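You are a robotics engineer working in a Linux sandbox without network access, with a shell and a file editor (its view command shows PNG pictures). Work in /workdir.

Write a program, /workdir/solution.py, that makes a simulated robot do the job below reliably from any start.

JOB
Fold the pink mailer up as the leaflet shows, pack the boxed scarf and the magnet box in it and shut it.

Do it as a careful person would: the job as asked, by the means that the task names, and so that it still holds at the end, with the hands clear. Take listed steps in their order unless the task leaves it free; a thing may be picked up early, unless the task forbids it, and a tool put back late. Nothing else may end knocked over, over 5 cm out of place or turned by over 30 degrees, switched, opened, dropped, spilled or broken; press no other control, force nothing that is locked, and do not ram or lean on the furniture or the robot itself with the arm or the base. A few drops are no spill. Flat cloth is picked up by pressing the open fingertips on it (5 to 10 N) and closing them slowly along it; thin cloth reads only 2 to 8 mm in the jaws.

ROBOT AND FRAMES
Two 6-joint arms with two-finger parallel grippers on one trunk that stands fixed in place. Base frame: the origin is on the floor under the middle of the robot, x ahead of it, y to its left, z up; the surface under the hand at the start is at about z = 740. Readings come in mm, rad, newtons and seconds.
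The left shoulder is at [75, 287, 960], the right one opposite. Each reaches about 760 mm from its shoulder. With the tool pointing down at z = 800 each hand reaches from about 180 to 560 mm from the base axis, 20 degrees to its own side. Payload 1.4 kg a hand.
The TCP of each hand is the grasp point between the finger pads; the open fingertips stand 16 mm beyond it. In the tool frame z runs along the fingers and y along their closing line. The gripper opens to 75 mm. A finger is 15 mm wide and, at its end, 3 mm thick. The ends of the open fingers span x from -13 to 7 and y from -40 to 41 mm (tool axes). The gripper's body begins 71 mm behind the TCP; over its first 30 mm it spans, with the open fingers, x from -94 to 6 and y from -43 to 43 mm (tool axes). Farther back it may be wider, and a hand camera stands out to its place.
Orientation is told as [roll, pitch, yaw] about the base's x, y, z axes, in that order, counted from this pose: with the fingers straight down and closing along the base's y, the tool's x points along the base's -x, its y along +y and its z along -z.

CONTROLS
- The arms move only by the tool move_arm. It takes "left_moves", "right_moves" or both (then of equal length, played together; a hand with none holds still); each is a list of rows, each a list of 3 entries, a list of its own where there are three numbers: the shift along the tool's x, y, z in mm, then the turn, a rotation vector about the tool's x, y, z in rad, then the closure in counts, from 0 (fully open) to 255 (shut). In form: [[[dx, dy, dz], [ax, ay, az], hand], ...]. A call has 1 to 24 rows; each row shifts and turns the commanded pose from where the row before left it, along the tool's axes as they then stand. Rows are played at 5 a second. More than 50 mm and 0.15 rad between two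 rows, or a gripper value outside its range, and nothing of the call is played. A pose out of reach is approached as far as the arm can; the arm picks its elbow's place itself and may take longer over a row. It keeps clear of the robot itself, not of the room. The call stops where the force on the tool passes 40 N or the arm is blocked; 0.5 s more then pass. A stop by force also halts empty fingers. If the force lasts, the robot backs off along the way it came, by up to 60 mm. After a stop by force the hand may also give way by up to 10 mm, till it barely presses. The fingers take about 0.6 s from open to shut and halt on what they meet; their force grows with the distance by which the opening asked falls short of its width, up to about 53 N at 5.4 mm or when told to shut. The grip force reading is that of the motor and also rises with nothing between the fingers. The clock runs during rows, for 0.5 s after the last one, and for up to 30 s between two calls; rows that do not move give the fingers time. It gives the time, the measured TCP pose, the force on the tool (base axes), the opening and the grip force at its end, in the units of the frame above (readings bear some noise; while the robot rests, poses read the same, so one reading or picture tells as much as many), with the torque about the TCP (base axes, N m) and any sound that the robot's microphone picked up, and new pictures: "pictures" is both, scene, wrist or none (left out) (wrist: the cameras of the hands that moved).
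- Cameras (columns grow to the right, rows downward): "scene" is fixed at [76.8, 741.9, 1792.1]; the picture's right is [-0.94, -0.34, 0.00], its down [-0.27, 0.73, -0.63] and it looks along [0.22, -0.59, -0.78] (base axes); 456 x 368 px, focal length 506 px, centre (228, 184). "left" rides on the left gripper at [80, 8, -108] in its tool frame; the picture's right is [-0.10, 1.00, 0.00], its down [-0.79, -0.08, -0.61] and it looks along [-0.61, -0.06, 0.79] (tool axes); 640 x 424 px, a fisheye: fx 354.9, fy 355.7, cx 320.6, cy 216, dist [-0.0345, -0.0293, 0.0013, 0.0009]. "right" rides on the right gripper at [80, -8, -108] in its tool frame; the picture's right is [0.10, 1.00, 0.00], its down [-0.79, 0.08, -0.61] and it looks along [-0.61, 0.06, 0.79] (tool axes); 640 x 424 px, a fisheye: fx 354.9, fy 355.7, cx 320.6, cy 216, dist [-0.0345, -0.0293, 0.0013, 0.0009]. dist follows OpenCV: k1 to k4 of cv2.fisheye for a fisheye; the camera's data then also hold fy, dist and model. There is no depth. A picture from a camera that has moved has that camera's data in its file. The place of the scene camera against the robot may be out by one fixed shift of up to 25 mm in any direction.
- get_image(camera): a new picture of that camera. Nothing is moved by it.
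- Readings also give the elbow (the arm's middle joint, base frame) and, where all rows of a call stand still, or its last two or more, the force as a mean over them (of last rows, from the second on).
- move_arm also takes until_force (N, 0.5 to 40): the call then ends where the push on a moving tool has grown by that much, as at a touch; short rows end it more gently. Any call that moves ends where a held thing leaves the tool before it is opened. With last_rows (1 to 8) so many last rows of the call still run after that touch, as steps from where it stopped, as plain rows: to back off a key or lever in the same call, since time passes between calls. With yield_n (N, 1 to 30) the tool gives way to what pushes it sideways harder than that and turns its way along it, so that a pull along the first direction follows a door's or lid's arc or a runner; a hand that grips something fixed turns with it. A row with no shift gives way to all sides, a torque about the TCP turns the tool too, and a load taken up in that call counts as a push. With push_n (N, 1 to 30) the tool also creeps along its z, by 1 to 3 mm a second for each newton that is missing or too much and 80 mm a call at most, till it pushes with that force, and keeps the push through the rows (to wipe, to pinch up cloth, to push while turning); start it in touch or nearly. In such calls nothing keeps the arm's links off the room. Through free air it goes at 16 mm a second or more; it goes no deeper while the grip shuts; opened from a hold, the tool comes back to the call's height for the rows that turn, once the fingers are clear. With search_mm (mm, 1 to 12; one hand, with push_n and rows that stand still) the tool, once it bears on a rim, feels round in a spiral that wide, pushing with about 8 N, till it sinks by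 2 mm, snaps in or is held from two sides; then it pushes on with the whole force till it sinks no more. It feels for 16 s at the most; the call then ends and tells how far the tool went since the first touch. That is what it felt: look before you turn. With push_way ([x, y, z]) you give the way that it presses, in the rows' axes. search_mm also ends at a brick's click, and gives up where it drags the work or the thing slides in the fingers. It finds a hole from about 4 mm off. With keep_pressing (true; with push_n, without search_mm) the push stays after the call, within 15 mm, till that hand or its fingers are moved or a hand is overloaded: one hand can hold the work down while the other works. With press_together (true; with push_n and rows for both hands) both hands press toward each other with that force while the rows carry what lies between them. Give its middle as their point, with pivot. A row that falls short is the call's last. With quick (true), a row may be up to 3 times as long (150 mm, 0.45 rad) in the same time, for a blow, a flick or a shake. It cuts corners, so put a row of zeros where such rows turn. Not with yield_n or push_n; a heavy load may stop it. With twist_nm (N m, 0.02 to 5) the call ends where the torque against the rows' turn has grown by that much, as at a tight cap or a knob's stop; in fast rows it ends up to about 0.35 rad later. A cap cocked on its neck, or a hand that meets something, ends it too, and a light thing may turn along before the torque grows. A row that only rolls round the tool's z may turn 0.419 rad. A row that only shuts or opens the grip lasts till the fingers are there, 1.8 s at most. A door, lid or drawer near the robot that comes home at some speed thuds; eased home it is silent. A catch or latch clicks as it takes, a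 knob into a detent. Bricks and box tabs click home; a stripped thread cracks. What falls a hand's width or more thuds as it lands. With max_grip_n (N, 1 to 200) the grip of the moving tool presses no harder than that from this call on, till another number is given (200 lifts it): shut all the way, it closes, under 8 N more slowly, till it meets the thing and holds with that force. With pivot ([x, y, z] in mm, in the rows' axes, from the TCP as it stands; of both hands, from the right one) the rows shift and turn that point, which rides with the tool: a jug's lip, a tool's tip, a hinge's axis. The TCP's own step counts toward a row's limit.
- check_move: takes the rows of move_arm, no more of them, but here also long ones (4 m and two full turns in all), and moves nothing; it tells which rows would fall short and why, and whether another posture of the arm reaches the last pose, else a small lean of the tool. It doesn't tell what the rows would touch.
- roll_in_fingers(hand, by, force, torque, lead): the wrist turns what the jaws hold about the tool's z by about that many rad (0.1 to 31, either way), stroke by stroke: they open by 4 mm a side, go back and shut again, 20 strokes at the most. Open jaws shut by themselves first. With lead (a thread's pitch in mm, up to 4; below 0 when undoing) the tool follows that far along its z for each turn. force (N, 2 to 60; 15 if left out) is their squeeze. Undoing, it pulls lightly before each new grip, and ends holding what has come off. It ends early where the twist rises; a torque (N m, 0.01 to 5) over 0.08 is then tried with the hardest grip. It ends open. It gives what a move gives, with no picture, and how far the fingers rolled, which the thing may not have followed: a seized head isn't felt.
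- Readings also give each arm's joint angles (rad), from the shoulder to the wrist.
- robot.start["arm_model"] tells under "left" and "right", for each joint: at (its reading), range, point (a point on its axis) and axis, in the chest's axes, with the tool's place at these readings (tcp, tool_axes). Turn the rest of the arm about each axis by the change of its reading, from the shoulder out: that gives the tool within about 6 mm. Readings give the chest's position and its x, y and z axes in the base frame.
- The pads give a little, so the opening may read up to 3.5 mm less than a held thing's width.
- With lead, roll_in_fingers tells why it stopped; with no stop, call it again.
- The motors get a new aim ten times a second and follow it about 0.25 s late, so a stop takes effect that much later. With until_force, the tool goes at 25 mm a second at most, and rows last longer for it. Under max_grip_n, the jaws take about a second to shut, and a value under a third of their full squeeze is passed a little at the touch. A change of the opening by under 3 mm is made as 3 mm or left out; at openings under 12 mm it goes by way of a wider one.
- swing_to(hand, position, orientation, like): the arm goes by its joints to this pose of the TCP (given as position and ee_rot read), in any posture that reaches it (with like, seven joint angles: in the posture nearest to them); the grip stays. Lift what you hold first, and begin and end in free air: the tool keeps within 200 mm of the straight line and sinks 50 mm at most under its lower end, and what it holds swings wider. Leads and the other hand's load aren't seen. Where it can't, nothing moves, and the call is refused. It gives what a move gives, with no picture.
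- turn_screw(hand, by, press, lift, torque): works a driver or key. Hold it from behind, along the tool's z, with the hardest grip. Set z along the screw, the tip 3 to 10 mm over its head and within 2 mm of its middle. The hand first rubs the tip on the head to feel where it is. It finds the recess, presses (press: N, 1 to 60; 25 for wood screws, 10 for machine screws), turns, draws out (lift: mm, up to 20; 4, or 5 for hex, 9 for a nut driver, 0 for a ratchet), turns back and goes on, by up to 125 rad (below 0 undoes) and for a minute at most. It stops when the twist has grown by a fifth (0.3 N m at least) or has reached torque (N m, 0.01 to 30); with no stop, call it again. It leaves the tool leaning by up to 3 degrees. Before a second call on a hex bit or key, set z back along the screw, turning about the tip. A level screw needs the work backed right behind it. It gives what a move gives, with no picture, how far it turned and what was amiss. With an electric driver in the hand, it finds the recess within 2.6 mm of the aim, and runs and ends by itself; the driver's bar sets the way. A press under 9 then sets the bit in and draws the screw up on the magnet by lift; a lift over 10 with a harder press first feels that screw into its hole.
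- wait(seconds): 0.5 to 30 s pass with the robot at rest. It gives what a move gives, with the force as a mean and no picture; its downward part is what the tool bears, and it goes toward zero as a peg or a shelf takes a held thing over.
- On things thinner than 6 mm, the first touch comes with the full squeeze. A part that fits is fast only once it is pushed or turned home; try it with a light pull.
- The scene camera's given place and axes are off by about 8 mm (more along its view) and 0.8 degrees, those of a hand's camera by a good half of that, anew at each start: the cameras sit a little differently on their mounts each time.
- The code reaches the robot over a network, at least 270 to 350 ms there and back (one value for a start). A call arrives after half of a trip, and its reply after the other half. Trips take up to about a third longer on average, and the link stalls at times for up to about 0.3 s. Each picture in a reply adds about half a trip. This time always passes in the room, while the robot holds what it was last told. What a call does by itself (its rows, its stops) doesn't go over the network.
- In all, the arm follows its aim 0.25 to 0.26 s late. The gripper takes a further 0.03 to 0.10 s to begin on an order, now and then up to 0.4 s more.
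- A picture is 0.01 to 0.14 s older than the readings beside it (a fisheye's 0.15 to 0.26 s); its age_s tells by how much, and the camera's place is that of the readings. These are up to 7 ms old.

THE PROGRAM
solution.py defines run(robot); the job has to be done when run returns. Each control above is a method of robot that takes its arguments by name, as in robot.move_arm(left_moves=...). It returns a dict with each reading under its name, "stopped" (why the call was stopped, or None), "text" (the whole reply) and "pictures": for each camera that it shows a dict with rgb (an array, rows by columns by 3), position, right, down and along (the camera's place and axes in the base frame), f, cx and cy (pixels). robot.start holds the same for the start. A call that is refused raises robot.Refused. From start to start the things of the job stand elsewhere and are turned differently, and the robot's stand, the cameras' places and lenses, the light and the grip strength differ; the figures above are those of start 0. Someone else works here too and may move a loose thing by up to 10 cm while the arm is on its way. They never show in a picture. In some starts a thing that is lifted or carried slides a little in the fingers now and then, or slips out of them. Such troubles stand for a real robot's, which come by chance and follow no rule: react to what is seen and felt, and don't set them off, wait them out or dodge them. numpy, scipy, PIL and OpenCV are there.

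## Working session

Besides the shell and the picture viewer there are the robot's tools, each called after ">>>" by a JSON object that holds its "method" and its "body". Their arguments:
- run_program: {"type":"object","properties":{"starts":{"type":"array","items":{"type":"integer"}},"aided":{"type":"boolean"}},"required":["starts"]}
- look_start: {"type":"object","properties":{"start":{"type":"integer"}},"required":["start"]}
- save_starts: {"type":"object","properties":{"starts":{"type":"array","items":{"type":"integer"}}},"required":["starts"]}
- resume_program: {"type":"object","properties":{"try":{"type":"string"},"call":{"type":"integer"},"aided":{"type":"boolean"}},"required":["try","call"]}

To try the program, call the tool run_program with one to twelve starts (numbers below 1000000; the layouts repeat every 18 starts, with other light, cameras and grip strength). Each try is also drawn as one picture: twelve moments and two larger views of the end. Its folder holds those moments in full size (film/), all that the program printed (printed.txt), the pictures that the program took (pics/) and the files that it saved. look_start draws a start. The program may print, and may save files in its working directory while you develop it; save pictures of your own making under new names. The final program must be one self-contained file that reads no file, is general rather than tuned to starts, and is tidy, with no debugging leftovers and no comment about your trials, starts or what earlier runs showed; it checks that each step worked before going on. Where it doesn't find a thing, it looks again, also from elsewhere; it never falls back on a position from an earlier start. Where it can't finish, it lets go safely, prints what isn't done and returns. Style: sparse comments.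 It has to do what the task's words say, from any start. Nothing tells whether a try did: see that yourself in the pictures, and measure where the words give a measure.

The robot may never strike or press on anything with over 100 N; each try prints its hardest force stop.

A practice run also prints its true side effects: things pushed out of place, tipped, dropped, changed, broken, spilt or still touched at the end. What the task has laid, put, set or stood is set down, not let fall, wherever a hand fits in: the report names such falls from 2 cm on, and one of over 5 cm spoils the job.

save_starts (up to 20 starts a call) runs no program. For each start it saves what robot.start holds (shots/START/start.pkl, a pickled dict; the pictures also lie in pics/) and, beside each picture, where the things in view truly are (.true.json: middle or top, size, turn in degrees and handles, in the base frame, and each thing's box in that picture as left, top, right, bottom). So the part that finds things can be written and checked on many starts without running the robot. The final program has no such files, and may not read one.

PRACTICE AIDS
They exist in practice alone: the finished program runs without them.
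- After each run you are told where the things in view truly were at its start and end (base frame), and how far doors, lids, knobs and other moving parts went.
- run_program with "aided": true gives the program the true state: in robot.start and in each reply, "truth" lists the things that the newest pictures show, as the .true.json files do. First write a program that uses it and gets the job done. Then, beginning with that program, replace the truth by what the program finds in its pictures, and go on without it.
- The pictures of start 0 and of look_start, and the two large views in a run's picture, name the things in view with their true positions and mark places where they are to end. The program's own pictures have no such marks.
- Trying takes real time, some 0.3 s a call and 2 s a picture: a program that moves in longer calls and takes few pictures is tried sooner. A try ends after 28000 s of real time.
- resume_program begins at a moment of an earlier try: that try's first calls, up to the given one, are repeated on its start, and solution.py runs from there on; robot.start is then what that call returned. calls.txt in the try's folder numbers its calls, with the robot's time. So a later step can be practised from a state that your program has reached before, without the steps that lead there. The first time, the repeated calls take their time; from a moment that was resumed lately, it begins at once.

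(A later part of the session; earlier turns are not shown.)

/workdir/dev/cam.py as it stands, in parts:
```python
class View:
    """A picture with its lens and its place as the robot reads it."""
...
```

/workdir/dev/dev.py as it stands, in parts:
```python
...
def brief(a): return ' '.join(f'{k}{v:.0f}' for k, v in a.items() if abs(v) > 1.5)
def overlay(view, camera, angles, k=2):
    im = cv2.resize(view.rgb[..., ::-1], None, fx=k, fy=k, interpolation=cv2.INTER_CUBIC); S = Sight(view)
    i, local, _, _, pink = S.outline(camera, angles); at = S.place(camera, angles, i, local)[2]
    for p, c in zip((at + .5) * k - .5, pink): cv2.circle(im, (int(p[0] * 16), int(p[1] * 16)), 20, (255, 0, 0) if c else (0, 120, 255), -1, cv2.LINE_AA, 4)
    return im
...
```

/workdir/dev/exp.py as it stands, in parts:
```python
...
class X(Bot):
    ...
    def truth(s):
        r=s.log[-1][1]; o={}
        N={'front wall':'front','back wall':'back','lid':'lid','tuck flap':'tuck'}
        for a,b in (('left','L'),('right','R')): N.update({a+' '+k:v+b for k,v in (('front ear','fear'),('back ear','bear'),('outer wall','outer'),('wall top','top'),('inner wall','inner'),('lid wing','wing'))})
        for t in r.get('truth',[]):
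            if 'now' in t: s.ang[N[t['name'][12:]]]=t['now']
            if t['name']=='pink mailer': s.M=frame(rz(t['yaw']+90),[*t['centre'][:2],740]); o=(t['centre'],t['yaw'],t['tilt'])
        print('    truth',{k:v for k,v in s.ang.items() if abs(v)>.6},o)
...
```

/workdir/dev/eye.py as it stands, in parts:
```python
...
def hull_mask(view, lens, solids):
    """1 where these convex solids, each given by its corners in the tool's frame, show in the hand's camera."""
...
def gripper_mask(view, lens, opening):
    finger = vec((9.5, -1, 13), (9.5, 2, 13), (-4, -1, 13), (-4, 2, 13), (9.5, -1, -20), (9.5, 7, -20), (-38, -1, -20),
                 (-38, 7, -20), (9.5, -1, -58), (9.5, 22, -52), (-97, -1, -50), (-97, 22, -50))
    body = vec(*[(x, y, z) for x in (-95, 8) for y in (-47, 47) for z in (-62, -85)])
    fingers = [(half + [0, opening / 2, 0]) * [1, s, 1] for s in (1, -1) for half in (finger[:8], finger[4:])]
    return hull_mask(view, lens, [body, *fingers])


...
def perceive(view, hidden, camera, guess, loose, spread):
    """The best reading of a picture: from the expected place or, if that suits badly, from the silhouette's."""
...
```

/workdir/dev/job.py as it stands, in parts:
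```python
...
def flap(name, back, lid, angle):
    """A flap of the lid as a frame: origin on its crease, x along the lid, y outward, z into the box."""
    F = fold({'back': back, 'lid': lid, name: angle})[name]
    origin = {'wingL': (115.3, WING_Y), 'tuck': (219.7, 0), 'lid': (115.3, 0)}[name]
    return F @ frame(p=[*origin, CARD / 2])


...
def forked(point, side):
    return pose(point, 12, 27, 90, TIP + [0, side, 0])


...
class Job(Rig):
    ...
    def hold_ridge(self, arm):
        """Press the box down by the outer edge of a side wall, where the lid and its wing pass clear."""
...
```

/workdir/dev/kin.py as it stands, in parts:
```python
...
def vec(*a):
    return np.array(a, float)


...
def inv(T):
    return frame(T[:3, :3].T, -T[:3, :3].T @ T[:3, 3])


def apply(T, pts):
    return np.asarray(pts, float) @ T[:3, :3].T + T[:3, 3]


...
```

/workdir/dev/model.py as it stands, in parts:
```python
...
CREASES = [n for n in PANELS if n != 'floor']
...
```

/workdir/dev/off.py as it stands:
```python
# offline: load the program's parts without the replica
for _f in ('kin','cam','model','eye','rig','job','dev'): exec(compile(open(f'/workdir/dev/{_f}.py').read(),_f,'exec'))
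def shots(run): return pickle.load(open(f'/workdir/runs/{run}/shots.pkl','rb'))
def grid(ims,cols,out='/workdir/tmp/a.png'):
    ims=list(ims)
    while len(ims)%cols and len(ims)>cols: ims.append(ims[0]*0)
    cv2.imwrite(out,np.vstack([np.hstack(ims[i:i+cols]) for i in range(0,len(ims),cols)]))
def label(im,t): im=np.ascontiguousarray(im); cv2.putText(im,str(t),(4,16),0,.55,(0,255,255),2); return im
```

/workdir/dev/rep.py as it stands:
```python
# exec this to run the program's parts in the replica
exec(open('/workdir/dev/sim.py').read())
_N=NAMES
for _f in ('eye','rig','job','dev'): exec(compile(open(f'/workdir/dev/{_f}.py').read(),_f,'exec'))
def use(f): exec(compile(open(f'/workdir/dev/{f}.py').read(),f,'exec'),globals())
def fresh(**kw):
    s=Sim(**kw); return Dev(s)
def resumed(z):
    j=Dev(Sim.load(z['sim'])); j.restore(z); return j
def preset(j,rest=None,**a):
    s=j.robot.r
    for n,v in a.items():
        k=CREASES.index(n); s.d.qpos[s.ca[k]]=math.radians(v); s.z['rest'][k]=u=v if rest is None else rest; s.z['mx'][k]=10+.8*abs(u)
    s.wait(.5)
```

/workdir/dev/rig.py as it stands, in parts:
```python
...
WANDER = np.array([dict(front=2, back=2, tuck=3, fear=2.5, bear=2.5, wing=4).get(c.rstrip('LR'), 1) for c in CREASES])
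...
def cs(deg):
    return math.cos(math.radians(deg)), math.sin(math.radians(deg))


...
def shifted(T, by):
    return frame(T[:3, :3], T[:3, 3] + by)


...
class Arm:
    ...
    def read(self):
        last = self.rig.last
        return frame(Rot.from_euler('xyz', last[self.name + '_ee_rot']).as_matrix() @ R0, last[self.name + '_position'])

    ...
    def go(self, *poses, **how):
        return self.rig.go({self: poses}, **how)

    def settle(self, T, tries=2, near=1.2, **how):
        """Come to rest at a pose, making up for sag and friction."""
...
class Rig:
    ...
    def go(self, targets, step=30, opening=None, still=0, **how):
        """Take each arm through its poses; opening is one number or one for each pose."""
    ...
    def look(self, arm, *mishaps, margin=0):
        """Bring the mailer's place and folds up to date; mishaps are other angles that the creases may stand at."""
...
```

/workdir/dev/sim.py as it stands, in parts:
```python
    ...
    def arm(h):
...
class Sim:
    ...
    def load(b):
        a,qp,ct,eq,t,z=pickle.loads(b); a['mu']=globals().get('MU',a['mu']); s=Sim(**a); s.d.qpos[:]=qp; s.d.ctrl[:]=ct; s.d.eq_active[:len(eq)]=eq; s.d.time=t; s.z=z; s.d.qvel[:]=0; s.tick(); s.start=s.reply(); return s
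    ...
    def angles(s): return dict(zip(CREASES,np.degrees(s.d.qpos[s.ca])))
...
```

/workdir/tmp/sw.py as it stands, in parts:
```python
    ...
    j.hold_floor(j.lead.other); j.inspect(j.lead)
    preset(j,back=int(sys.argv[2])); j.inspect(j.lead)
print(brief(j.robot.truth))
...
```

```bash
cd /workdir; python - <<'E'
exec(open('/workdir/dev/off.py').read())
import pickle,glob
np.set_printoptions(precision=0,suppress=True)
n=0
for r in sorted(glob.glob('/workdir/runs/04[348]_*')):
    S=pickle.load(open(f'{r}/shots.pkl','rb'))
    L=[z for z in S if 'sweep_ear' in z.get('by',[])]
    for a,b in list(zip(L[::2],L[1::2]))[:6]:
        s=1 if a['arm']=='left' else -1; k='L' if s>0 else 'R'; out=''
        for z in (a,b):
            T=z['fit']['camera']@inv(z['lens']); d=T[:3,2]; p=apply(T,vec(3,0,14.5))*[1,s,1]; w,e=('back','bear'+k) if p[0]>0 else ('front','fear'+k)
            out+=f" | {z['n']} {p} ah{np.degrees(np.arctan2(d[0],-d[2])):.0f} {w[0]}{z['truth'][w]:.0f} e{z['truth'][e]:.0f} w{z['truth'].get('wing'+k,0):.0f}"
        n+=1; t=a['things']['pink mailer']
        if b['truth'][e]<52 or (w=='back' and a['truth'][w]>84): print(r[14:],a['arm'][0],out,t['centre'][:2],t['yaw']+90,'MISS' if b['truth'][e]<52 else '')
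print(n)
E
```

```text
043_start20 r  | 184 [ 79. 142.  34.] ah-4 b89 e-16 w1 | 188 [ 31. 108.  22.] ah18 b91 e55 w1 [426.0, -35.0] 4.0 
043_start22 l  | 189 [ 84. 148.  41.] ah-3 b88 e-8 w1 | 193 [ 23. 105.  20.] ah17 b88 e67 w1 [412.0, -90.0] 2.0 
043_start22 r  | 243 [ 83. 142.  35.] ah-3 b88 e-14 w1 | 247 [ 26. 107.  24.] ah18 b91 e61 w1 [414.0, -91.0] 2.0 
043_start23 l  | 192 [ 78. 150.  31.] ah-3 b88 e-8 w1 | 196 [ 28. 105.  19.] ah18 b89 e62 w1 [418.0, -30.0] 5.0 
043_start23 r  | 246 [ 79. 149.  34.] ah-3 b89 e-15 w1 | 250 [ 38. 107.  22.] ah19 b92 e48 w1 [421.0, -31.0] 5.0 MISS
043_start24 l  | 197 [ 87. 149.  40.] ah-1 b88 e-14 w1 | 201 [ 18. 104.  19.] ah17 b90 e70 w1 [428.0, 34.0] -4.0 
043_start25 r  | 205 [ 80. 144.  32.] ah-3 b89 e-14 w1 | 209 [ 35. 106.  24.] ah18 b92 e53 w1 [410.0, -135.0] 0.0 
043_start26 l  | 171 [ 78. 154.  34.] ah-4 b88 e-5 w1 | 175 [ 26. 102.  19.] ah18 b89 e69 w1 [421.0, -99.0] 2.0 
043_start26 r  | 225 [ 81. 143.  37.] ah-4 b89 e-15 w1 | 229 [ 28. 107.  25.] ah18 b92 e59 w1 [423.0, -101.0] 3.0 
043_start29 l  | 161 [ 74. 153.  30.] ah-3 b88 e-7 w2 | 165 [ 31. 104.  21.] ah18 b90 e61 w2 [397.0, -87.0] -2.0 
043_start29 r  | 215 [ 89. 151.  39.] ah-3 b89 e-14 w1 | 219 [ 21. 104.  26.] ah18 b92 e68 w1 [399.0, -88.0] -3.0 
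043_start30 r  | 220 [ 82. 145.  35.] ah-3 b89 e-15 w1 | 224 [ 28. 107.  17.] ah18 b89 e60 w1 [395.0, -30.0] -4.0 
043_start33 l  | 208 [ 86. 145.  41.] ah-3 b89 e-15 w1 | 212 [ 24. 106.  16.] ah18 b90 e64 w1 [422.0, 23.0] 1.0 
043_start34 r  | 213 [ 89. 148.  40.] ah-3 b88 e-13 w1 | 217 [ 23. 104.  23.] ah18 b92 e67 w1 [389.0, -81.0] 3.0 
043_start35 l  | 226 [ 84. 146.  39.] ah-3 b89 e-15 w1 | 230 [ 27. 106.  20.] ah18 b90 e62 w1 [409.0, 18.0] 2.0 
044_start24 l  | 221 [ 86. 146.  39.] ah-3 b89 e-15 w1 | 225 [ 26. 105.  17.] ah18 b91 e64 w1 [415.0, 22.0] -1.0 
044_start32 r  | 228 [ 87. 149.  35.] ah-3 b89 e-15 w1 | 232 [ 30. 107.  22.] ah18 b92 e57 w1 [405.0, -32.0] -3.0 
044_start36 l  | 160 [ 80. 153.  32.] ah-3 b88 e-9 w1 | 164 [ 25. 103.  23.] ah18 b89 e69 w1 [423.0, -95.0] -1.0 
044_start36 r  | 214 [ 84. 147.  37.] ah-3 b89 e-15 w1 | 218 [ 29. 105.  25.] ah18 b92 e61 w1 [425.0, -96.0] -1.0 
044_start37 r  | 180 [ 83. 151.  35.] ah-3 b88 e-7 w-11 | 184 [ 26. 106.  17.] ah17 b88 e63 w-11 [407.0, 22.0] 0.0 
044_start37 l  | 234 [ 86. 153.  30.] ah-2 b89 e-15 w1 | 238 [ 33. 104.  19.] ah19 b90 e60 w1 [409.0, 23.0] 1.0 
044_start41 l  | 177 [ 81. 148.  39.] ah-3 b88 e-8 w2 | 181 [ 23. 108.  22.] ah18 b89 e63 w2 [396.0, -38.0] 5.0 
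044_start41 r  | 225 [ 82. 149.  34.] ah-3 b89 e-14 w1 | 229 [ 33. 104.  21.] ah18 b92 e59 w1 [398.0, -38.0] 4.0 
044_start45 r  | 185 [ 79. 150.  30.] ah-4 b88 e-6 w1 | 189 [ 27. 104.  24.] ah18 b89 e66 w1 [399.0, 74.0] -3.0 
044_start45 l  | 234 [ 90. 149.  45.] ah-2 b89 e-14 w1 | 238 [ 19. 103.  19.] ah18 b92 e70 w1 [401.0, 75.0] -3.0 
044_start46 r  | 221 [ 81. 145.  35.] ah-3 b88 e-14 w1 | 225 [ 35. 107.  22.] ah19 b92 e52 w1 [405.0, -136.0] -3.0 MISS
044_start47 r  | 204 [ 90. 151.  42.] ah-3 b89 e-15 w1 | 208 [ 25. 104.  19.] ah18 b92 e66 w1 [393.0, -91.0] -1.0 
044_start48 r  | 246 [ 83. 148.  37.] ah-3 b88 e-13 w1 | 250 [ 29. 105.  19.] ah19 b91 e62 w1 [402.0, -32.0] 0.0 
044_start49 l  | 187 [ 89. 150.  46.] ah-2 b89 e-10 w1 | 191 [ 25. 105.  16.] ah18 b89 e65 w1 [421.0, 12.0] 0.0 
044_start49 r  | 235 [ 83. 144.  34.] ah-3 b85 e-16 w-0 | 239 [ 34. 107.  16.] ah19 b88 e56 w-0 [424.0, 12.0] 0.0 
044_start52 r  | 204 [ 84. 142.  33.] ah-1 b89 e-16 w1 | 208 [ 29. 108.  26.] ah20 b92 e56 w1 [444.0, -86.0] 4.0 
048_start120 r  | 220 [ 82. 143.  35.] ah-4 b89 e-15 w1 | 224 [ 33. 107.  22.] ah19 b92 e53 w1 [413.0, -31.0] 0.0 
048_start127 r  | 173 [ 81. 149.  34.] ah-4 b88 e-7 w1 | 177 [ 28. 107.  17.] ah19 b88 e60 w1 [401.0, 24.0] -1.0 
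048_start127 l  | 227 [ 82. 145.  35.] ah-3 b89 e-15 w1 | 231 [ 28. 105.  20.] ah18 b92 e63 w1 [403.0, 24.0] -1.0 
048_start146 l  | 142 [ 84. 148.  39.] ah-3 b88 e-6 w1 | 146 [ 25. 107.  18.] ah18 b88 e62 w1 [422.0, -30.0] 2.0 
048_start146 r  | 195 [ 81. 142.  38.] ah-3 b88 e-13 w1 | 199 [ 29. 106.  19.] ah19 b90 e60 w1 [425.0, -31.0] 2.0 
048_start201 l  | 209 [ 85. 147.  35.] ah-3 b89 e-16 w1 | 213 [ 31. 105.  23.] ah18 b92 e60 w1 [425.0, 29.0] -4.0 
048_start205 r  | 204 [ 82. 142.  37.] ah-3 b89 e-15 w1 | 208 [ 30. 109.  24.] ah18 b91 e55 w1 [417.0, -143.0] -1.0 
048_start211 l  | 190 [ 89. 147.  47.] ah-2 b89 e-12 w1 | 194 [ 29. 107.  18.] ah18 b90 e59 w1 [413.0, 18.0] -2.0 
048_start211 r  | 239 [ 83. 140.  34.] ah-4 b90 e-17 w1 | 243 [ 31. 109.  18.] ah19 b90 e54 w1 [415.0, 17.0] -2.0 
048_start214 l  | 170 [-86. 157.  26.] ah18 f90 e-7 w-17 | 174 [-45. 105.  22.] ah17 f94 e36 w-17 [389.0, -73.0] 4.0 MISS
048_start214 l  | 186 [-68. 155.  39.] ah27 f90 e13 w-17 | 190 [-37. 104.  21.] ah16 f93 e49 w-17 [413.0, -79.0] -9.0 MISS
048_start214 l  | 206 [ 78. 144.  38.] ah7 b87 e-9 w-0 | 210 [ 23. 107.  20.] ah18 b87 e19 w-0 [416.0, -79.0] -11.0 MISS
048_start214 l  | 221 [ 81. 153.  32.] ah8 b73 e14 w-0 | 224 [ 30. 104.  23.] ah18 b77 e16 w-0 [417.0, -78.0] -11.0 MISS
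048_start214 l  | 239 [ 76. 158.  39.] ah7 b87 e14 w2 | 242 [ 26. 106.  23.] ah18 b83 e18 w2 [417.0, -78.0] -10.0 MISS
048_start214 l  | 252 [ 81. 153.  37.] ah8 b74 e15 w2 | 256 [ 26. 106.  25.] ah17 b78 e20 w2 [418.0, -77.0] -10.0 MISS
048_start32 r  | 256 [ 81. 146.  38.] ah-3 b89 e-16 w1 | 260 [ 33. 105.  16.] ah18 b90 e57 w1 [391.0, -42.0] 0.0 
048_start36 l  | 157 [ 80. 153.  31.] ah-4 b88 e-7 w1 | 161 [ 31. 104.  20.] ah18 b89 e61 w1 [400.0, -78.0] -5.0 
048_start36 r  | 211 [ 86. 144.  38.] ah-3 b89 e-15 w1 | 215 [ 25. 105.  21.] ah18 b92 e64 w1 [402.0, -79.0] -5.0 
048_start39 r  | 209 [ 87. 144.  34.] ah-4 b89 e-17 w1 | 213 [ 28. 106.  21.] ah18 b91 e61 w1 [428.0, 13.0] -1.0 
048_start41 l  | 187 [ 83. 149.  38.] ah-3 b88 e-6 w1 | 191 [ 21. 108.  21.] ah17 b88 e17 w1 [408.0, -33.0] 5.0 MISS
048_start41 l  | 207 [ 83. 156.  35.] ah-1 b88 e12 w1 | 211 [ 24. 109.  22.] ah18 b88 e61 w1 [409.0, -32.0] 5.0 
048_start41 r  | 261 [ 83. 145.  36.] ah-3 b89 e-12 w1 | 265 [ 31. 105.  20.] ah19 b92 e59 w1 [412.0, -33.0] 5.0 
048_start46 r  | 234 [ 80. 147.  33.] ah-4 b89 e-14 w1 | 238 [ 33. 106.  24.] ah19 b92 e54 w1 [401.0, -144.0] 0.0 
173
```

```bash
cd /workdir; grep -n "MU" dev/*.py | cut -c1-200; cat > tmp/fk2.py <<'E'
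import sys,io,contextlib,os,re
os.environ['OMP_NUM_THREADS']=os.environ['OPENBLAS_NUM_THREADS']='1'
exec(open('/workdir/dev/rep.py').read()); use('x9')
exec(os.environ.get('P',''))
j=resumed(pickle.load(open(f'/workdir/tmp/st_{sys.argv[1]}_fold_flaps.pkl','rb')))
with contextlib.redirect_stdout(io.StringIO()): j.hold_ridge(j.lead.other)
print(brief(j.robot.truth)[-40:])
def trial(t):
    (dx,dz),name=t; arm=j.lead; self=j; near,mk=VAR[name]; log=[]; x0=j.robot.sim['M'][0,3]
    def fork(lid, tuck, off=(0, 0, 0)):
        P = apply(flap('tuck', 89, lid, tuck), (np.interp(lid, *near), -32, -1.5))
        L = flap('lid', 89, 0, lid)
        opening = np.clip((apply(inv(L), P)[2] + 1.5) / -(L[:3, 2] @ forked(P, 0)[:3, 1]), 30, 72)
        return forked(P + off+vec(dx,0,dz), -opening / 2), opening
    def bring(A, B):
        poses, openings = zip(*[fork(*k) for k in np.linspace(A, B, 6)])
        arm.go(*poses, opening=openings, step=6)
        if B[0] > 30: arm.settle(poses[-1], 2, near=2)
        log.append(f"{j.robot.truth['lid']:.0f}/{j.robot.truth['tuck']:.0f}")
    with contextlib.redirect_stdout(io.StringIO()):
        T, opening = fork(self.angles['lid'], self.angles['tuck'], (0, 0, 25))
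        arm.go(shifted(T, (0, 130, 25)), shifted(T, (0, 50, 0)), opening=opening, still=2)
        self.look(arm)
        lid, first = self.angles['lid'], self.angles['tuck']
        arm.go(T); arm.settle(fork(lid, first, (0, 0, 7))[0], 1)
        path=mk(lid,first)
        for A, B in zip(path, path[1:]): bring(A, B)
    L,T=j.robot.truth['lid'],j.robot.truth['tuck']; tip=52.6-104.4*cs(L)[1]-54.3*cs(L+T)[1]
    return f'{name} {dx},{dz}: '+' '.join(log)+f" tipx {tip:.0f} slid {j.robot.sim['M'][0,3]-x0:.0f} {'IN' if tip>-52 and L>40 else 'FAIL'}"
END=[(58,113)]
VAR=dict(cur=(((15,44,56,69),(30,41,40,27)),lambda l,f:[(l,f),(l+14,76),(44,90),(49,113)]+END),
 v1=(((5,32,56,69),(34,41,40,27)),lambda l,f:[(l,f),(l+12,80),(32,100),(38,116),(49,114)]+END),
 v2=(((15,36,56,69),(34,41,40,27)),lambda l,f:[(l,f),(l+14,76),(36,92),(36,116),(49,114)]+END))
exec(os.environ.get('X',''))
import multiprocessing as mp
jobs=[(b,n) for n in sys.argv[2].split(',') for b in eval(sys.argv[3])]
with mp.get_context('fork').Pool(2,maxtasksperchild=1) as P:
    for r in P.imap(trial,jobs,1): print(r,flush=True)
E
time python tmp/fk2.py a cur,v1,v2 "[(0,0),(10,0),(-10,0),(0,10),(0,-10),(8,-8),(-8,8),(8,8),(-8,-8)]"
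```

```text
dev/sim.py:86:        a,qp,ct,eq,t,z=pickle.loads(b); a['mu']=globals().get('MU',a['mu']); s=Sim(**a); s.d.qpos[:]=qp; s.d.ctrl[:]=ct; s.d.eq_active[:len(eq)]=eq; s.d.time=t; s.z=z; s.d.qvel[:]=0; s.t
bearR90 outerR90 topR90 innerR90 wingR93
cur 0,0: 3/69 51/80 57/110 59/115 tipx -42 slid 2 IN
cur 10,0: -1/69 51/93 43/126 41/128 tipx -26 slid 1 IN
cur -10,0: 7/70 50/74 59/93 64/95 tipx -61 slid 1 FAIL
cur 0,10: -2/66 40/84 44/108 48/114 tipx -42 slid 0 IN
cur 0,-10: 8/76 62/72 73/86 79/79 tipx -70 slid 13 FAIL
cur 8,-8: 3/72 62/81 74/84 80/76 tipx -72 slid 21 FAIL
cur -8,8: 2/66 43/76 52/95 57/99 tipx -57 slid 0 FAIL
cur 8,8: -4/66 41/92 42/119 37/125 tipx -27 slid 1 FAIL
cur -8,-8: 10/78 57/71 66/93 72/88 tipx -65 slid 4 FAIL
v1 0,0: 1/74 38/95 41/117 44/121 62/108 tipx -49 slid 1 IN
v1 10,0: -3/73 36/109 28/129 31/128 39/128 tipx -25 slid 1 FAIL
v1 -10,0: 5/75 39/84 44/104 55/102 66/92 tipx -63 slid 1 FAIL
v1 0,10: -3/69 28/92 33/110 41/113 50/110 tipx -46 slid 1 IN
v1 0,-10: 6/83 50/100 41/126 55/122 72/111 tipx -44 slid 2 IN
v1 8,-8: 1/79 46/117 25/133 35/131 61/130 tipx -29 slid 1 IN
v1 -8,8: 0/70 34/84 41/99 50/98 57/99 tipx -57 slid 1 FAIL
v1 8,8: -5/69 28/100 29/120 31/125 35/124 tipx -27 slid 0 FAIL
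v1 -8,-8: 8/82 46/88 52/110 58/111 71/101 tipx -54 slid 2 FAIL
v2 0,0: 3/71 41/85 41/117 44/121 62/108 tipx -49 slid 1 IN
v2 10,0: -1/71 40/99 29/128 25/126 37/128 tipx -24 slid 1 FAIL
v2 -10,0: 7/71 42/76 43/102 53/102 62/97 tipx -59 slid 1 FAIL
v2 0,10: -2/67 31/86 33/109 42/112 47/115 tipx -40 slid 1 IN
v2 0,-10: 9/79 53/82 41/126 52/124 69/112 tipx -44 slid 3 IN
v2 8,-8: 3/76 50/95 31/132 47/129 67/121 tipx -36 slid 2 IN
v2 -8,8: 2/67 36/78 39/100 49/101 56/100 tipx -56 slid 1 FAIL
v2 8,8: -3/68 32/92 28/118 34/124 44/121 tipx -34 slid 0 IN
v2 -8,-8: 10/78 50/76 50/110 57/113 71/101 tipx -54 slid 2 FAIL
real	2m26.744s
user	4m32.822s
sys	0m0.590s
```

```bash
cd /workdir; python - <<'E'
exec(open('/workdir/dev/off.py').read())
import pickle
ims=[]
for r,n in (('048_start41',611),('048_start127',580),('048_start46',570),('044_start49',None),('044_start46',614),('044_start47',None)):
    S=pickle.load(open(f'/workdir/runs/{r}/shots.pkl','rb'))
    z=[z for z in S if z['n']==n][0] if n else [z for z in S if 'tuck_in' in z.get('by',[])][2]
    im=overlay(View(z['pic']),z['fit']['camera'],z['fit']['angles'],1); cv2.putText(im,f"{r} {z['n']} {z['truth']['lid']:.0f}/{z['truth']['tuck']:.0f} "+' '.join(f'{a:.0f}' for c,a in zip(CREASES,z['fit']['angles']) if c in('lid','tuck')),(3,18),0,.6,(0,255,255),2); ims.append(cv2.resize(im,None,fx=.8,fy=.8))
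cv2.imwrite('/workdir/tmp/b.png',np.vstack([np.hstack(ims[:3]),np.hstack(ims[3:])]))
E
```

```text
(no output)
```

View /workdir/tmp/b.png

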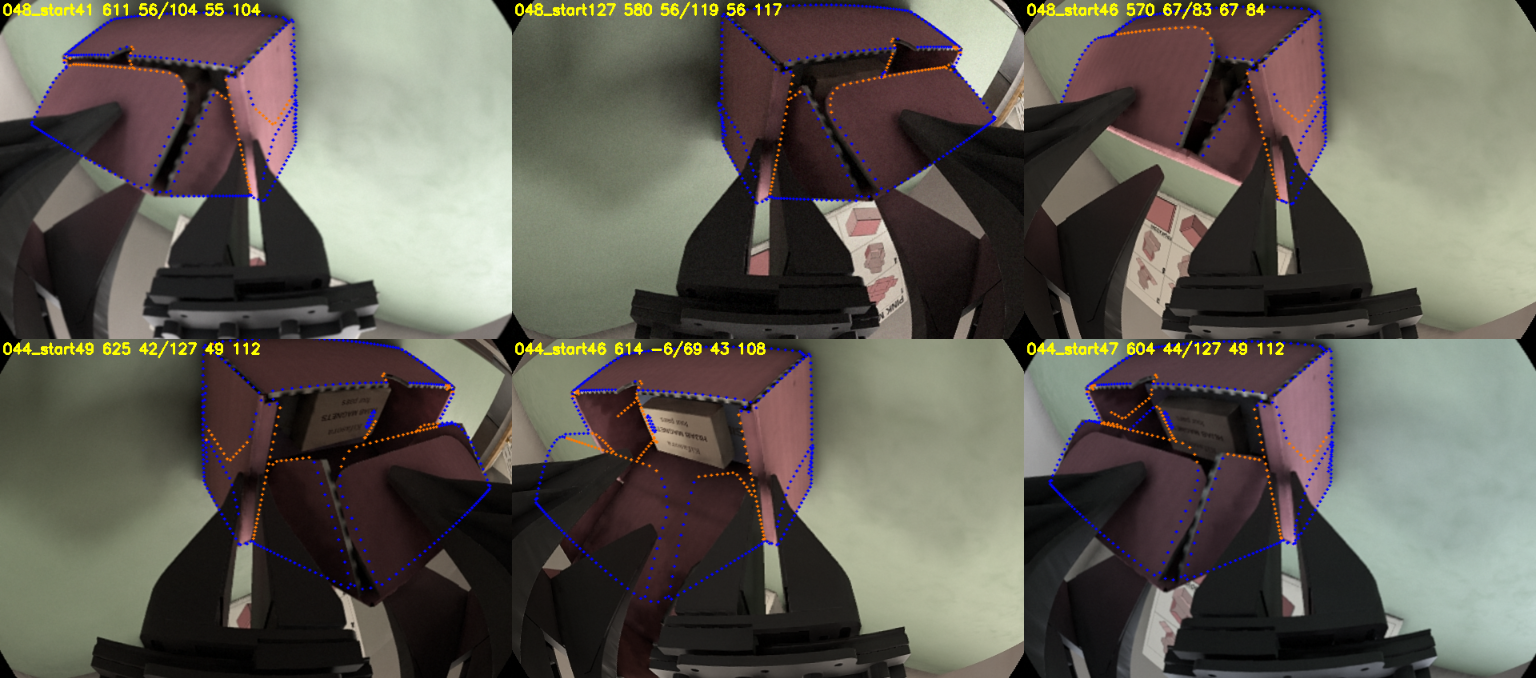

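```bash
cd /workdir; cat > tmp/t5.py <<'E'
import os
os.environ['OMP_NUM_THREADS']=os.environ['OPENBLAS_NUM_THREADS']='1'
exec(open('/workdir/dev/off.py').read())
import pickle,glob,multiprocessing as mp
G=[(53,114),(43,126),(46,100),(64,90),(-3,70)]
def one(r):
    S=pickle.load(open(f'{r}/shots.pkl','rb')); L=[z for z in S if 'tuck_in' in z.get('by',[])]; out=[]
    for z in [z for z in L if z['arm']!=L[0]['arm']][:2]:
        v=View(z['pic']); hid=gripper_mask(v,z['lens'],z['opening']); sp={**z['spread'],'lid':7,'tuck':10}; sp=vec(*sp.values()); sp=np.minimum(np.hypot(sp,WANDER),np.maximum(sp,4*WANDER))
        fits=[perceive(v,hid,z['camera'],vec(*{**z['prior'],'lid':l,'tuck':t}.values()),8,sp) for l,t in G]
        b=np.argmax([f['score']-(0,4,4,4,18)[k] for k,f in enumerate(fits)]); a=lambda f:'/'.join(f'{x:.0f}' for c,x in zip(CREASES,f['angles']) if c in('lid','tuck'))
        out.append(f"{r[14:]} {z['n']} true {z['truth']['lid']:.0f}/{z['truth']['tuck']:.0f} -> {a(fits[b])} [{b}] "+' '.join(f"{a(f)}:{f['score']:.0f}" for f in fits))
    return '\n'.join(out)
exec(open('/workdir/dev/rig.py').read())
with mp.Pool(2) as P:
    for r in P.imap(one,sorted(glob.glob('/workdir/runs/04[348]_*'))):
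        if r: print(r)
E
time python tmp/t5.py
```

```text
043_start20 526 true 59/106 -> 58/107 [1] 59/105:100 58/107:106 59/105:97 60/104:103 -3/70:57
043_start20 531 true 58/106 -> 58/105 [3] 57/107:97 56/108:92 57/106:97 58/105:103 -3/70:56
043_start22 574 true 59/108 -> 58/108 [0] 58/108:85 57/110:82 58/108:89 65/104:76 -2/70:44
043_start23 591 true 52/112 -> 52/113 [0] 52/113:109 50/115:105 51/113:111 55/111:111 -3/70:74
043_start25 547 true 59/102 -> 59/99 [0] 59/99:87 59/101:71 59/99:86 60/98:86 -3/70:25
043_start25 550 true 59/108 -> 59/109 [0] 59/109:103 58/110:98 59/108:104 60/107:102 -3/70:49
043_start26 560 true 56/112 -> 58/110 [0] 58/110:129 57/111:129 58/110:130 59/110:131 -1/70:83
043_start26 565 true 54/110 -> 56/109 [0] 56/109:128 56/109:131 56/109:130 56/108:128 -1/70:82
043_start29 668 true 60/104 -> 61/102 [0] 61/102:137 60/103:135 54/99:82 69/97:118 -1/72:92
043_start29 673 true 60/116 -> 59/114 [0] 59/114:143 59/114:142 53/115:114 60/113:142 -6/70:90
043_start30 554 true 53/107 -> 54/107 [0] 54/107:144 53/108:142 54/107:141 63/100:109 -2/70:73
043_start30 557 true 54/114 -> 55/113 [0] 55/113:135 54/114:137 55/113:133 56/112:137 -3/70:78
043_start33 528 true 55/113 -> 54/113 [0] 54/113:66 53/114:66 54/113:70 58/106:65 -3/70:34
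043_start34 585 true 61/97 -> 60/97 [0] 60/97:96 60/98:92 60/97:96 61/96:92 -1/70:18
043_start34 588 true 58/118 -> 57/118 [0] 57/118:117 57/119:117 57/117:117 59/116:114 -3/70:63
043_start35 557 true 59/112 -> 58/113 [0] 58/113:58 50/115:31 58/113:59 61/110:62 -3/70:22
043_start35 562 true 56/111 -> 58/108 [3] 55/112:63 54/113:60 55/112:62 58/108:69 -3/70:30
044_start24 580 true 54/116 -> 54/113 [0] 54/113:89 53/114:87 54/113:87 55/113:86 -3/70:52
044_start37 613 true 50/116 -> 51/114 [0] 51/114:105 50/115:100 50/114:102 62/93:23 -3/70:65
044_start37 618 true 45/113 -> 46/114 [1] 47/113:107 46/114:112 47/112:108 57/111:75 -7/76:71
044_start45 597 true 54/119 -> 54/115 [0] 54/115:68 53/116:70 54/115:70 54/115:70 -3/70:37
044_start45 602 true 45/119 -> 46/116 [0] 46/116:81 46/118:82 46/114:78 58/94:47 -3/70:49
044_start46 614 true -6/69 -> -4/69 [4] 57/110:65 39/126:67 45/100:59 61/94:47 -4/69:101
044_start46 619 true -6/66 -> -4/66 [4] 54/111:67 39/126:71 46/100:70 63/95:52 -4/66:106
044_start47 599 true 51/114 -> 54/113 [0] 54/113:85 49/115:77 52/112:80 57/111:84 -3/70:51
044_start47 604 true 44/127 -> 44/127 [1] 49/113:83 44/127:105 48/111:86 51/109:84 -3/70:79
044_start48 603 true 56/110 -> 55/111 [0] 55/111:119 54/111:97 56/110:120 57/109:114 -3/70:73
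044_start48 607 true 53/122 -> 53/121 [0] 53/121:136 52/121:128 53/121:130 54/116:112 -3/70:97
044_start49 620 true 46/122 -> 45/122 [1] 50/113:55 45/122:68 45/116:52 60/96:39 -3/70:44
044_start49 625 true 42/127 -> 43/126 [1] 49/113:48 43/126:79 47/110:53 59/97:35 -3/70:48
044_start52 567 true 53/110 -> 53/111 [0] 53/111:98 40/127:50 53/111:98 54/109:90 -3/70:53
044_start52 571 true 53/111 -> 55/110 [3] 52/112:101 51/113:104 52/112:99 55/110:107 -3/70:63
048_start120 575 true 60/105 -> 59/105 [0] 59/105:117 58/105:120 59/104:116 60/102:116 -4/67:67
048_start127 580 true 56/119 -> 56/117 [0] 56/117:75 55/118:76 55/117:76 57/115:74 -3/70:37
048_start146 557 true 58/112 -> 56/113 [0] 56/113:112 56/114:109 56/113:111 58/111:112 -6/67:65
048_start201 554 true 59/113 -> 60/110 [3] 57/114:63 55/117:65 58/114:62 60/110:74 -3/70:32
048_start205 549 true 65/84 -> 65/84 [3] 65/86:74 45/126:-8 65/84:79 65/84:82 -1/70:-12
048_start205 554 true 66/91 -> 65/91 [0] 65/91:82 46/126:-1 65/91:83 65/90:81 -3/70:4
048_start211 610 true 66/93 -> 63/98 [0] 63/98:61 47/107:6 51/100:8 71/89:48 -1/70:3
048_start211 661 true 73/58 -> 69/86 [3] 63/90:8 46/126:-23 54/98:-30 69/86:23 -3/70:-36
048_start32 590 true 58/103 -> 58/102 [0] 58/102:124 57/103:123 59/100:123 59/100:118 -5/68:66
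048_start36 576 true 60/98 -> 60/98 [0] 60/98:92 60/99:93 60/98:94 61/97:92 -3/70:18
048_start36 581 true 60/103 -> 61/101 [0] 61/101:111 60/103:108 61/101:113 65/100:92 -3/70:51
048_start39 582 true 57/116 -> 56/116 [0] 56/116:70 55/117:68 56/116:72 59/113:65 -3/70:31
048_start41 611 true 56/104 -> 55/105 [0] 55/105:103 54/105:102 55/104:102 56/103:103 -3/70:53
048_start46 570 true 67/83 -> 68/83 [3] 65/89:60 36/122:-13 57/97:16 68/83:76 -3/70:-19
048_start46 575 true 66/89 -> 66/89 [3] 65/91:79 42/121:1 65/91:83 66/89:84 -4/70:11
real	1m26.882s
user	2m37.168s
sys	0m4.783s
```

```bash
cd /workdir; sed -i "s/^j=resumed/exec(os.environ.get('P',''))\nj=resumed/; s/preset(j,back=int(sys.argv\[2\]))/preset(j,int(sys.argv[2]),back=int(sys.argv[2]))/" tmp/sw.py; sed -i 's/return f.{name} {off}: .+. ..join(log)+f. {arm.tip()}./return f"{name} {off}: "+" ".join(log)+f" {arm.tip().round()} slid {j.robot.sim[chr(77)][:2,3].round()}"/' tmp/sw.py; time (P="MU=(.8,.8)" python tmp/sw.py a 91 old "[(0,0,-8),(0,0,-4),(0,0,0),(0,0,5),(0,5,-4),(0,5,0),(0,5,5),(0,-6,0),(0,-6,5),(0,-6,-4)]";  P="MU=(.5,.6)" python tmp/sw.py a 91 old "[(0,0,-4),(0,0,5),(0,5,-4),(0,5,5),(0,-6,5),(0,-6,-4)]")
```

```text
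front87 back91 fearL-7 bearL-9 wingL-30 fearR-28 bearR-22
old (0, 0, -8): 92/6 92/22 92/42 92/61 [ 32. 104.  12.] slid [ 396. -143.]
old (0, 0, -4): 92/6 92/22 92/41 92/61 [ 32. 104.  16.] slid [ 396. -143.]
old (0, 0, 0): 92/5 92/21 92/41 92/61 [ 32. 104.  20.] slid [ 396. -143.]
old (0, 0, 5): 92/5 92/21 92/41 92/61 [ 32. 104.  25.] slid [ 396. -143.]
old (0, 5, -4): 92/5 92/20 92/38 92/57 [ 30. 109.  16.] slid [ 396. -143.]
old (0, 5, 0): 92/5 92/20 92/38 92/56 [ 30. 109.  20.] slid [ 396. -143.]
old (0, 5, 5): 92/5 92/20 92/38 92/56 [ 30. 109.  25.] slid [ 396. -143.]
old (0, -6, 0): 92/6 92/22 92/45 92/67 [36. 99. 20.] slid [ 396. -143.]
old (0, -6, 5): 92/5 92/21 92/45 92/65 [ 36. 100.  25.] slid [ 396. -143.]
old (0, -6, -4): 92/7 92/23 92/46 92/67 [36. 99. 17.] slid [ 396. -143.]
front87 back91 fearL-7 bearL-9 wingL-30 fearR-28 bearR-22
old (0, 0, -4): 92/6 92/22 92/42 92/62 [ 32. 104.  17.] slid [ 396. -143.]
old (0, 0, 5): 92/5 92/21 92/41 92/61 [ 32. 104.  25.] slid [ 396. -143.]
old (0, 5, -4): 92/5 92/20 92/38 92/57 [ 30. 109.  16.] slid [ 396. -143.]
old (0, 5, 5): 92/5 92/20 92/38 92/56 [ 30. 109.  25.] slid [ 396. -143.]
old (0, -6, 5): 92/5 92/22 92/45 92/67 [ 36. 100.  25.] slid [ 396. -143.]
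old (0, -6, -4): 92/7 92/23 92/46 92/69 [35. 99. 17.] slid [ 396. -143.]
real	0m19.575s
user	0m32.486s
sys	0m0.383s
```

```bash
cd /workdir; cat > tmp/t6.py <<'E'
import os
os.environ['OMP_NUM_THREADS']=os.environ['OPENBLAS_NUM_THREADS']='1'
exec(open('/workdir/dev/off.py').read())
import pickle,glob,multiprocessing as mp
def one(r):
    S=pickle.load(open(f'{r}/shots.pkl','rb')); L=[z for z in S if 'sweep_ear' in z.get('by',[])]; out=[]
    for z in L[1:12:2]:
        s=1 if z['arm']=='left' else -1; p=apply(z['camera']@inv(z['lens']),vec(3,0,14.5)); e=('bear' if p[0]>0 else 'fear')+('L' if s>0 else 'R')
        v=View(z['pic']); v.rgb=v.rgb*(1-hull_mask(v,z['lens'],[]))[...,None]; hid=gripper_mask(v,z['lens'],z['opening']); sp=vec(*z['spread'].values()); sp=np.minimum(np.hypot(sp,WANDER),np.maximum(sp,4*WANDER))
        f=perceive(v,hid,z['camera'],vec(*{**z['prior'],e:25}.values()),max(z['drift'],5),sp); g=z['fit']; k=CREASES.index(e)
        out.append((round(f['score']-g['score']),r[14:],z['n'],e,round(z['truth'][e]),round(g['angles'][k]),round(f['angles'][k])))
    return out
exec(open('/workdir/dev/rig.py').read())
with mp.Pool(2) as P: R=sum(P.map(one,sorted(glob.glob('/workdir/runs/04[48]_*'))),[])
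print(len(R))
for r in sorted(R)[::-1][:22]: print(r)
print([r for r in sorted(R)[::-1][22:] if r[4]<50])
E
time python tmp/t6.py
```

```text
119
(39, '044_start41', 405, 'fearR', 89, 84, 25)
(39, '044_start36', 379, 'fearR', 90, 92, 18)
(15, '048_start41', 191, 'bearL', 17, 70, 21)
(13, '044_start41', 416, 'fearR', 90, 71, 25)
(10, '048_start214', 256, 'bearL', 20, 70, 23)
(10, '044_start36', 368, 'fearR', 89, 85, 25)
(9, '048_start214', 242, 'bearL', 18, 70, 21)
(9, '048_start214', 224, 'bearL', 16, 70, 20)
(8, '048_start214', 210, 'bearL', 19, 70, 23)
(2, '048_start214', 174, 'fearL', 36, 60, 33)
(0, '048_start214', 190, 'fearL', 49, 65, 25)
(-1, '044_start41', 181, 'bearL', 63, 70, 25)
(-4, '048_start127', 231, 'bearL', 63, 70, 24)
(-5, '044_start47', 155, 'bearL', 63, 70, 25)
(-6, '044_start36', 164, 'bearL', 69, 70, 26)
(-7, '044_start52', 157, 'bearL', 65, 70, 22)
(-7, '044_start47', 208, 'bearR', 66, 70, 25)
(-7, '044_start45', 189, 'bearR', 66, 70, 24)
(-8, '044_start49', 191, 'bearL', 65, 66, 26)
(-8, '044_start48', 250, 'bearR', 62, 63, 22)
(-9, '048_start46', 185, 'bearL', 66, 70, 27)
(-9, '044_start48', 180, 'fearL', 78, 78, 24)
[]
real	0m26.266s
user	0m45.338s
sys	0m2.937s
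```

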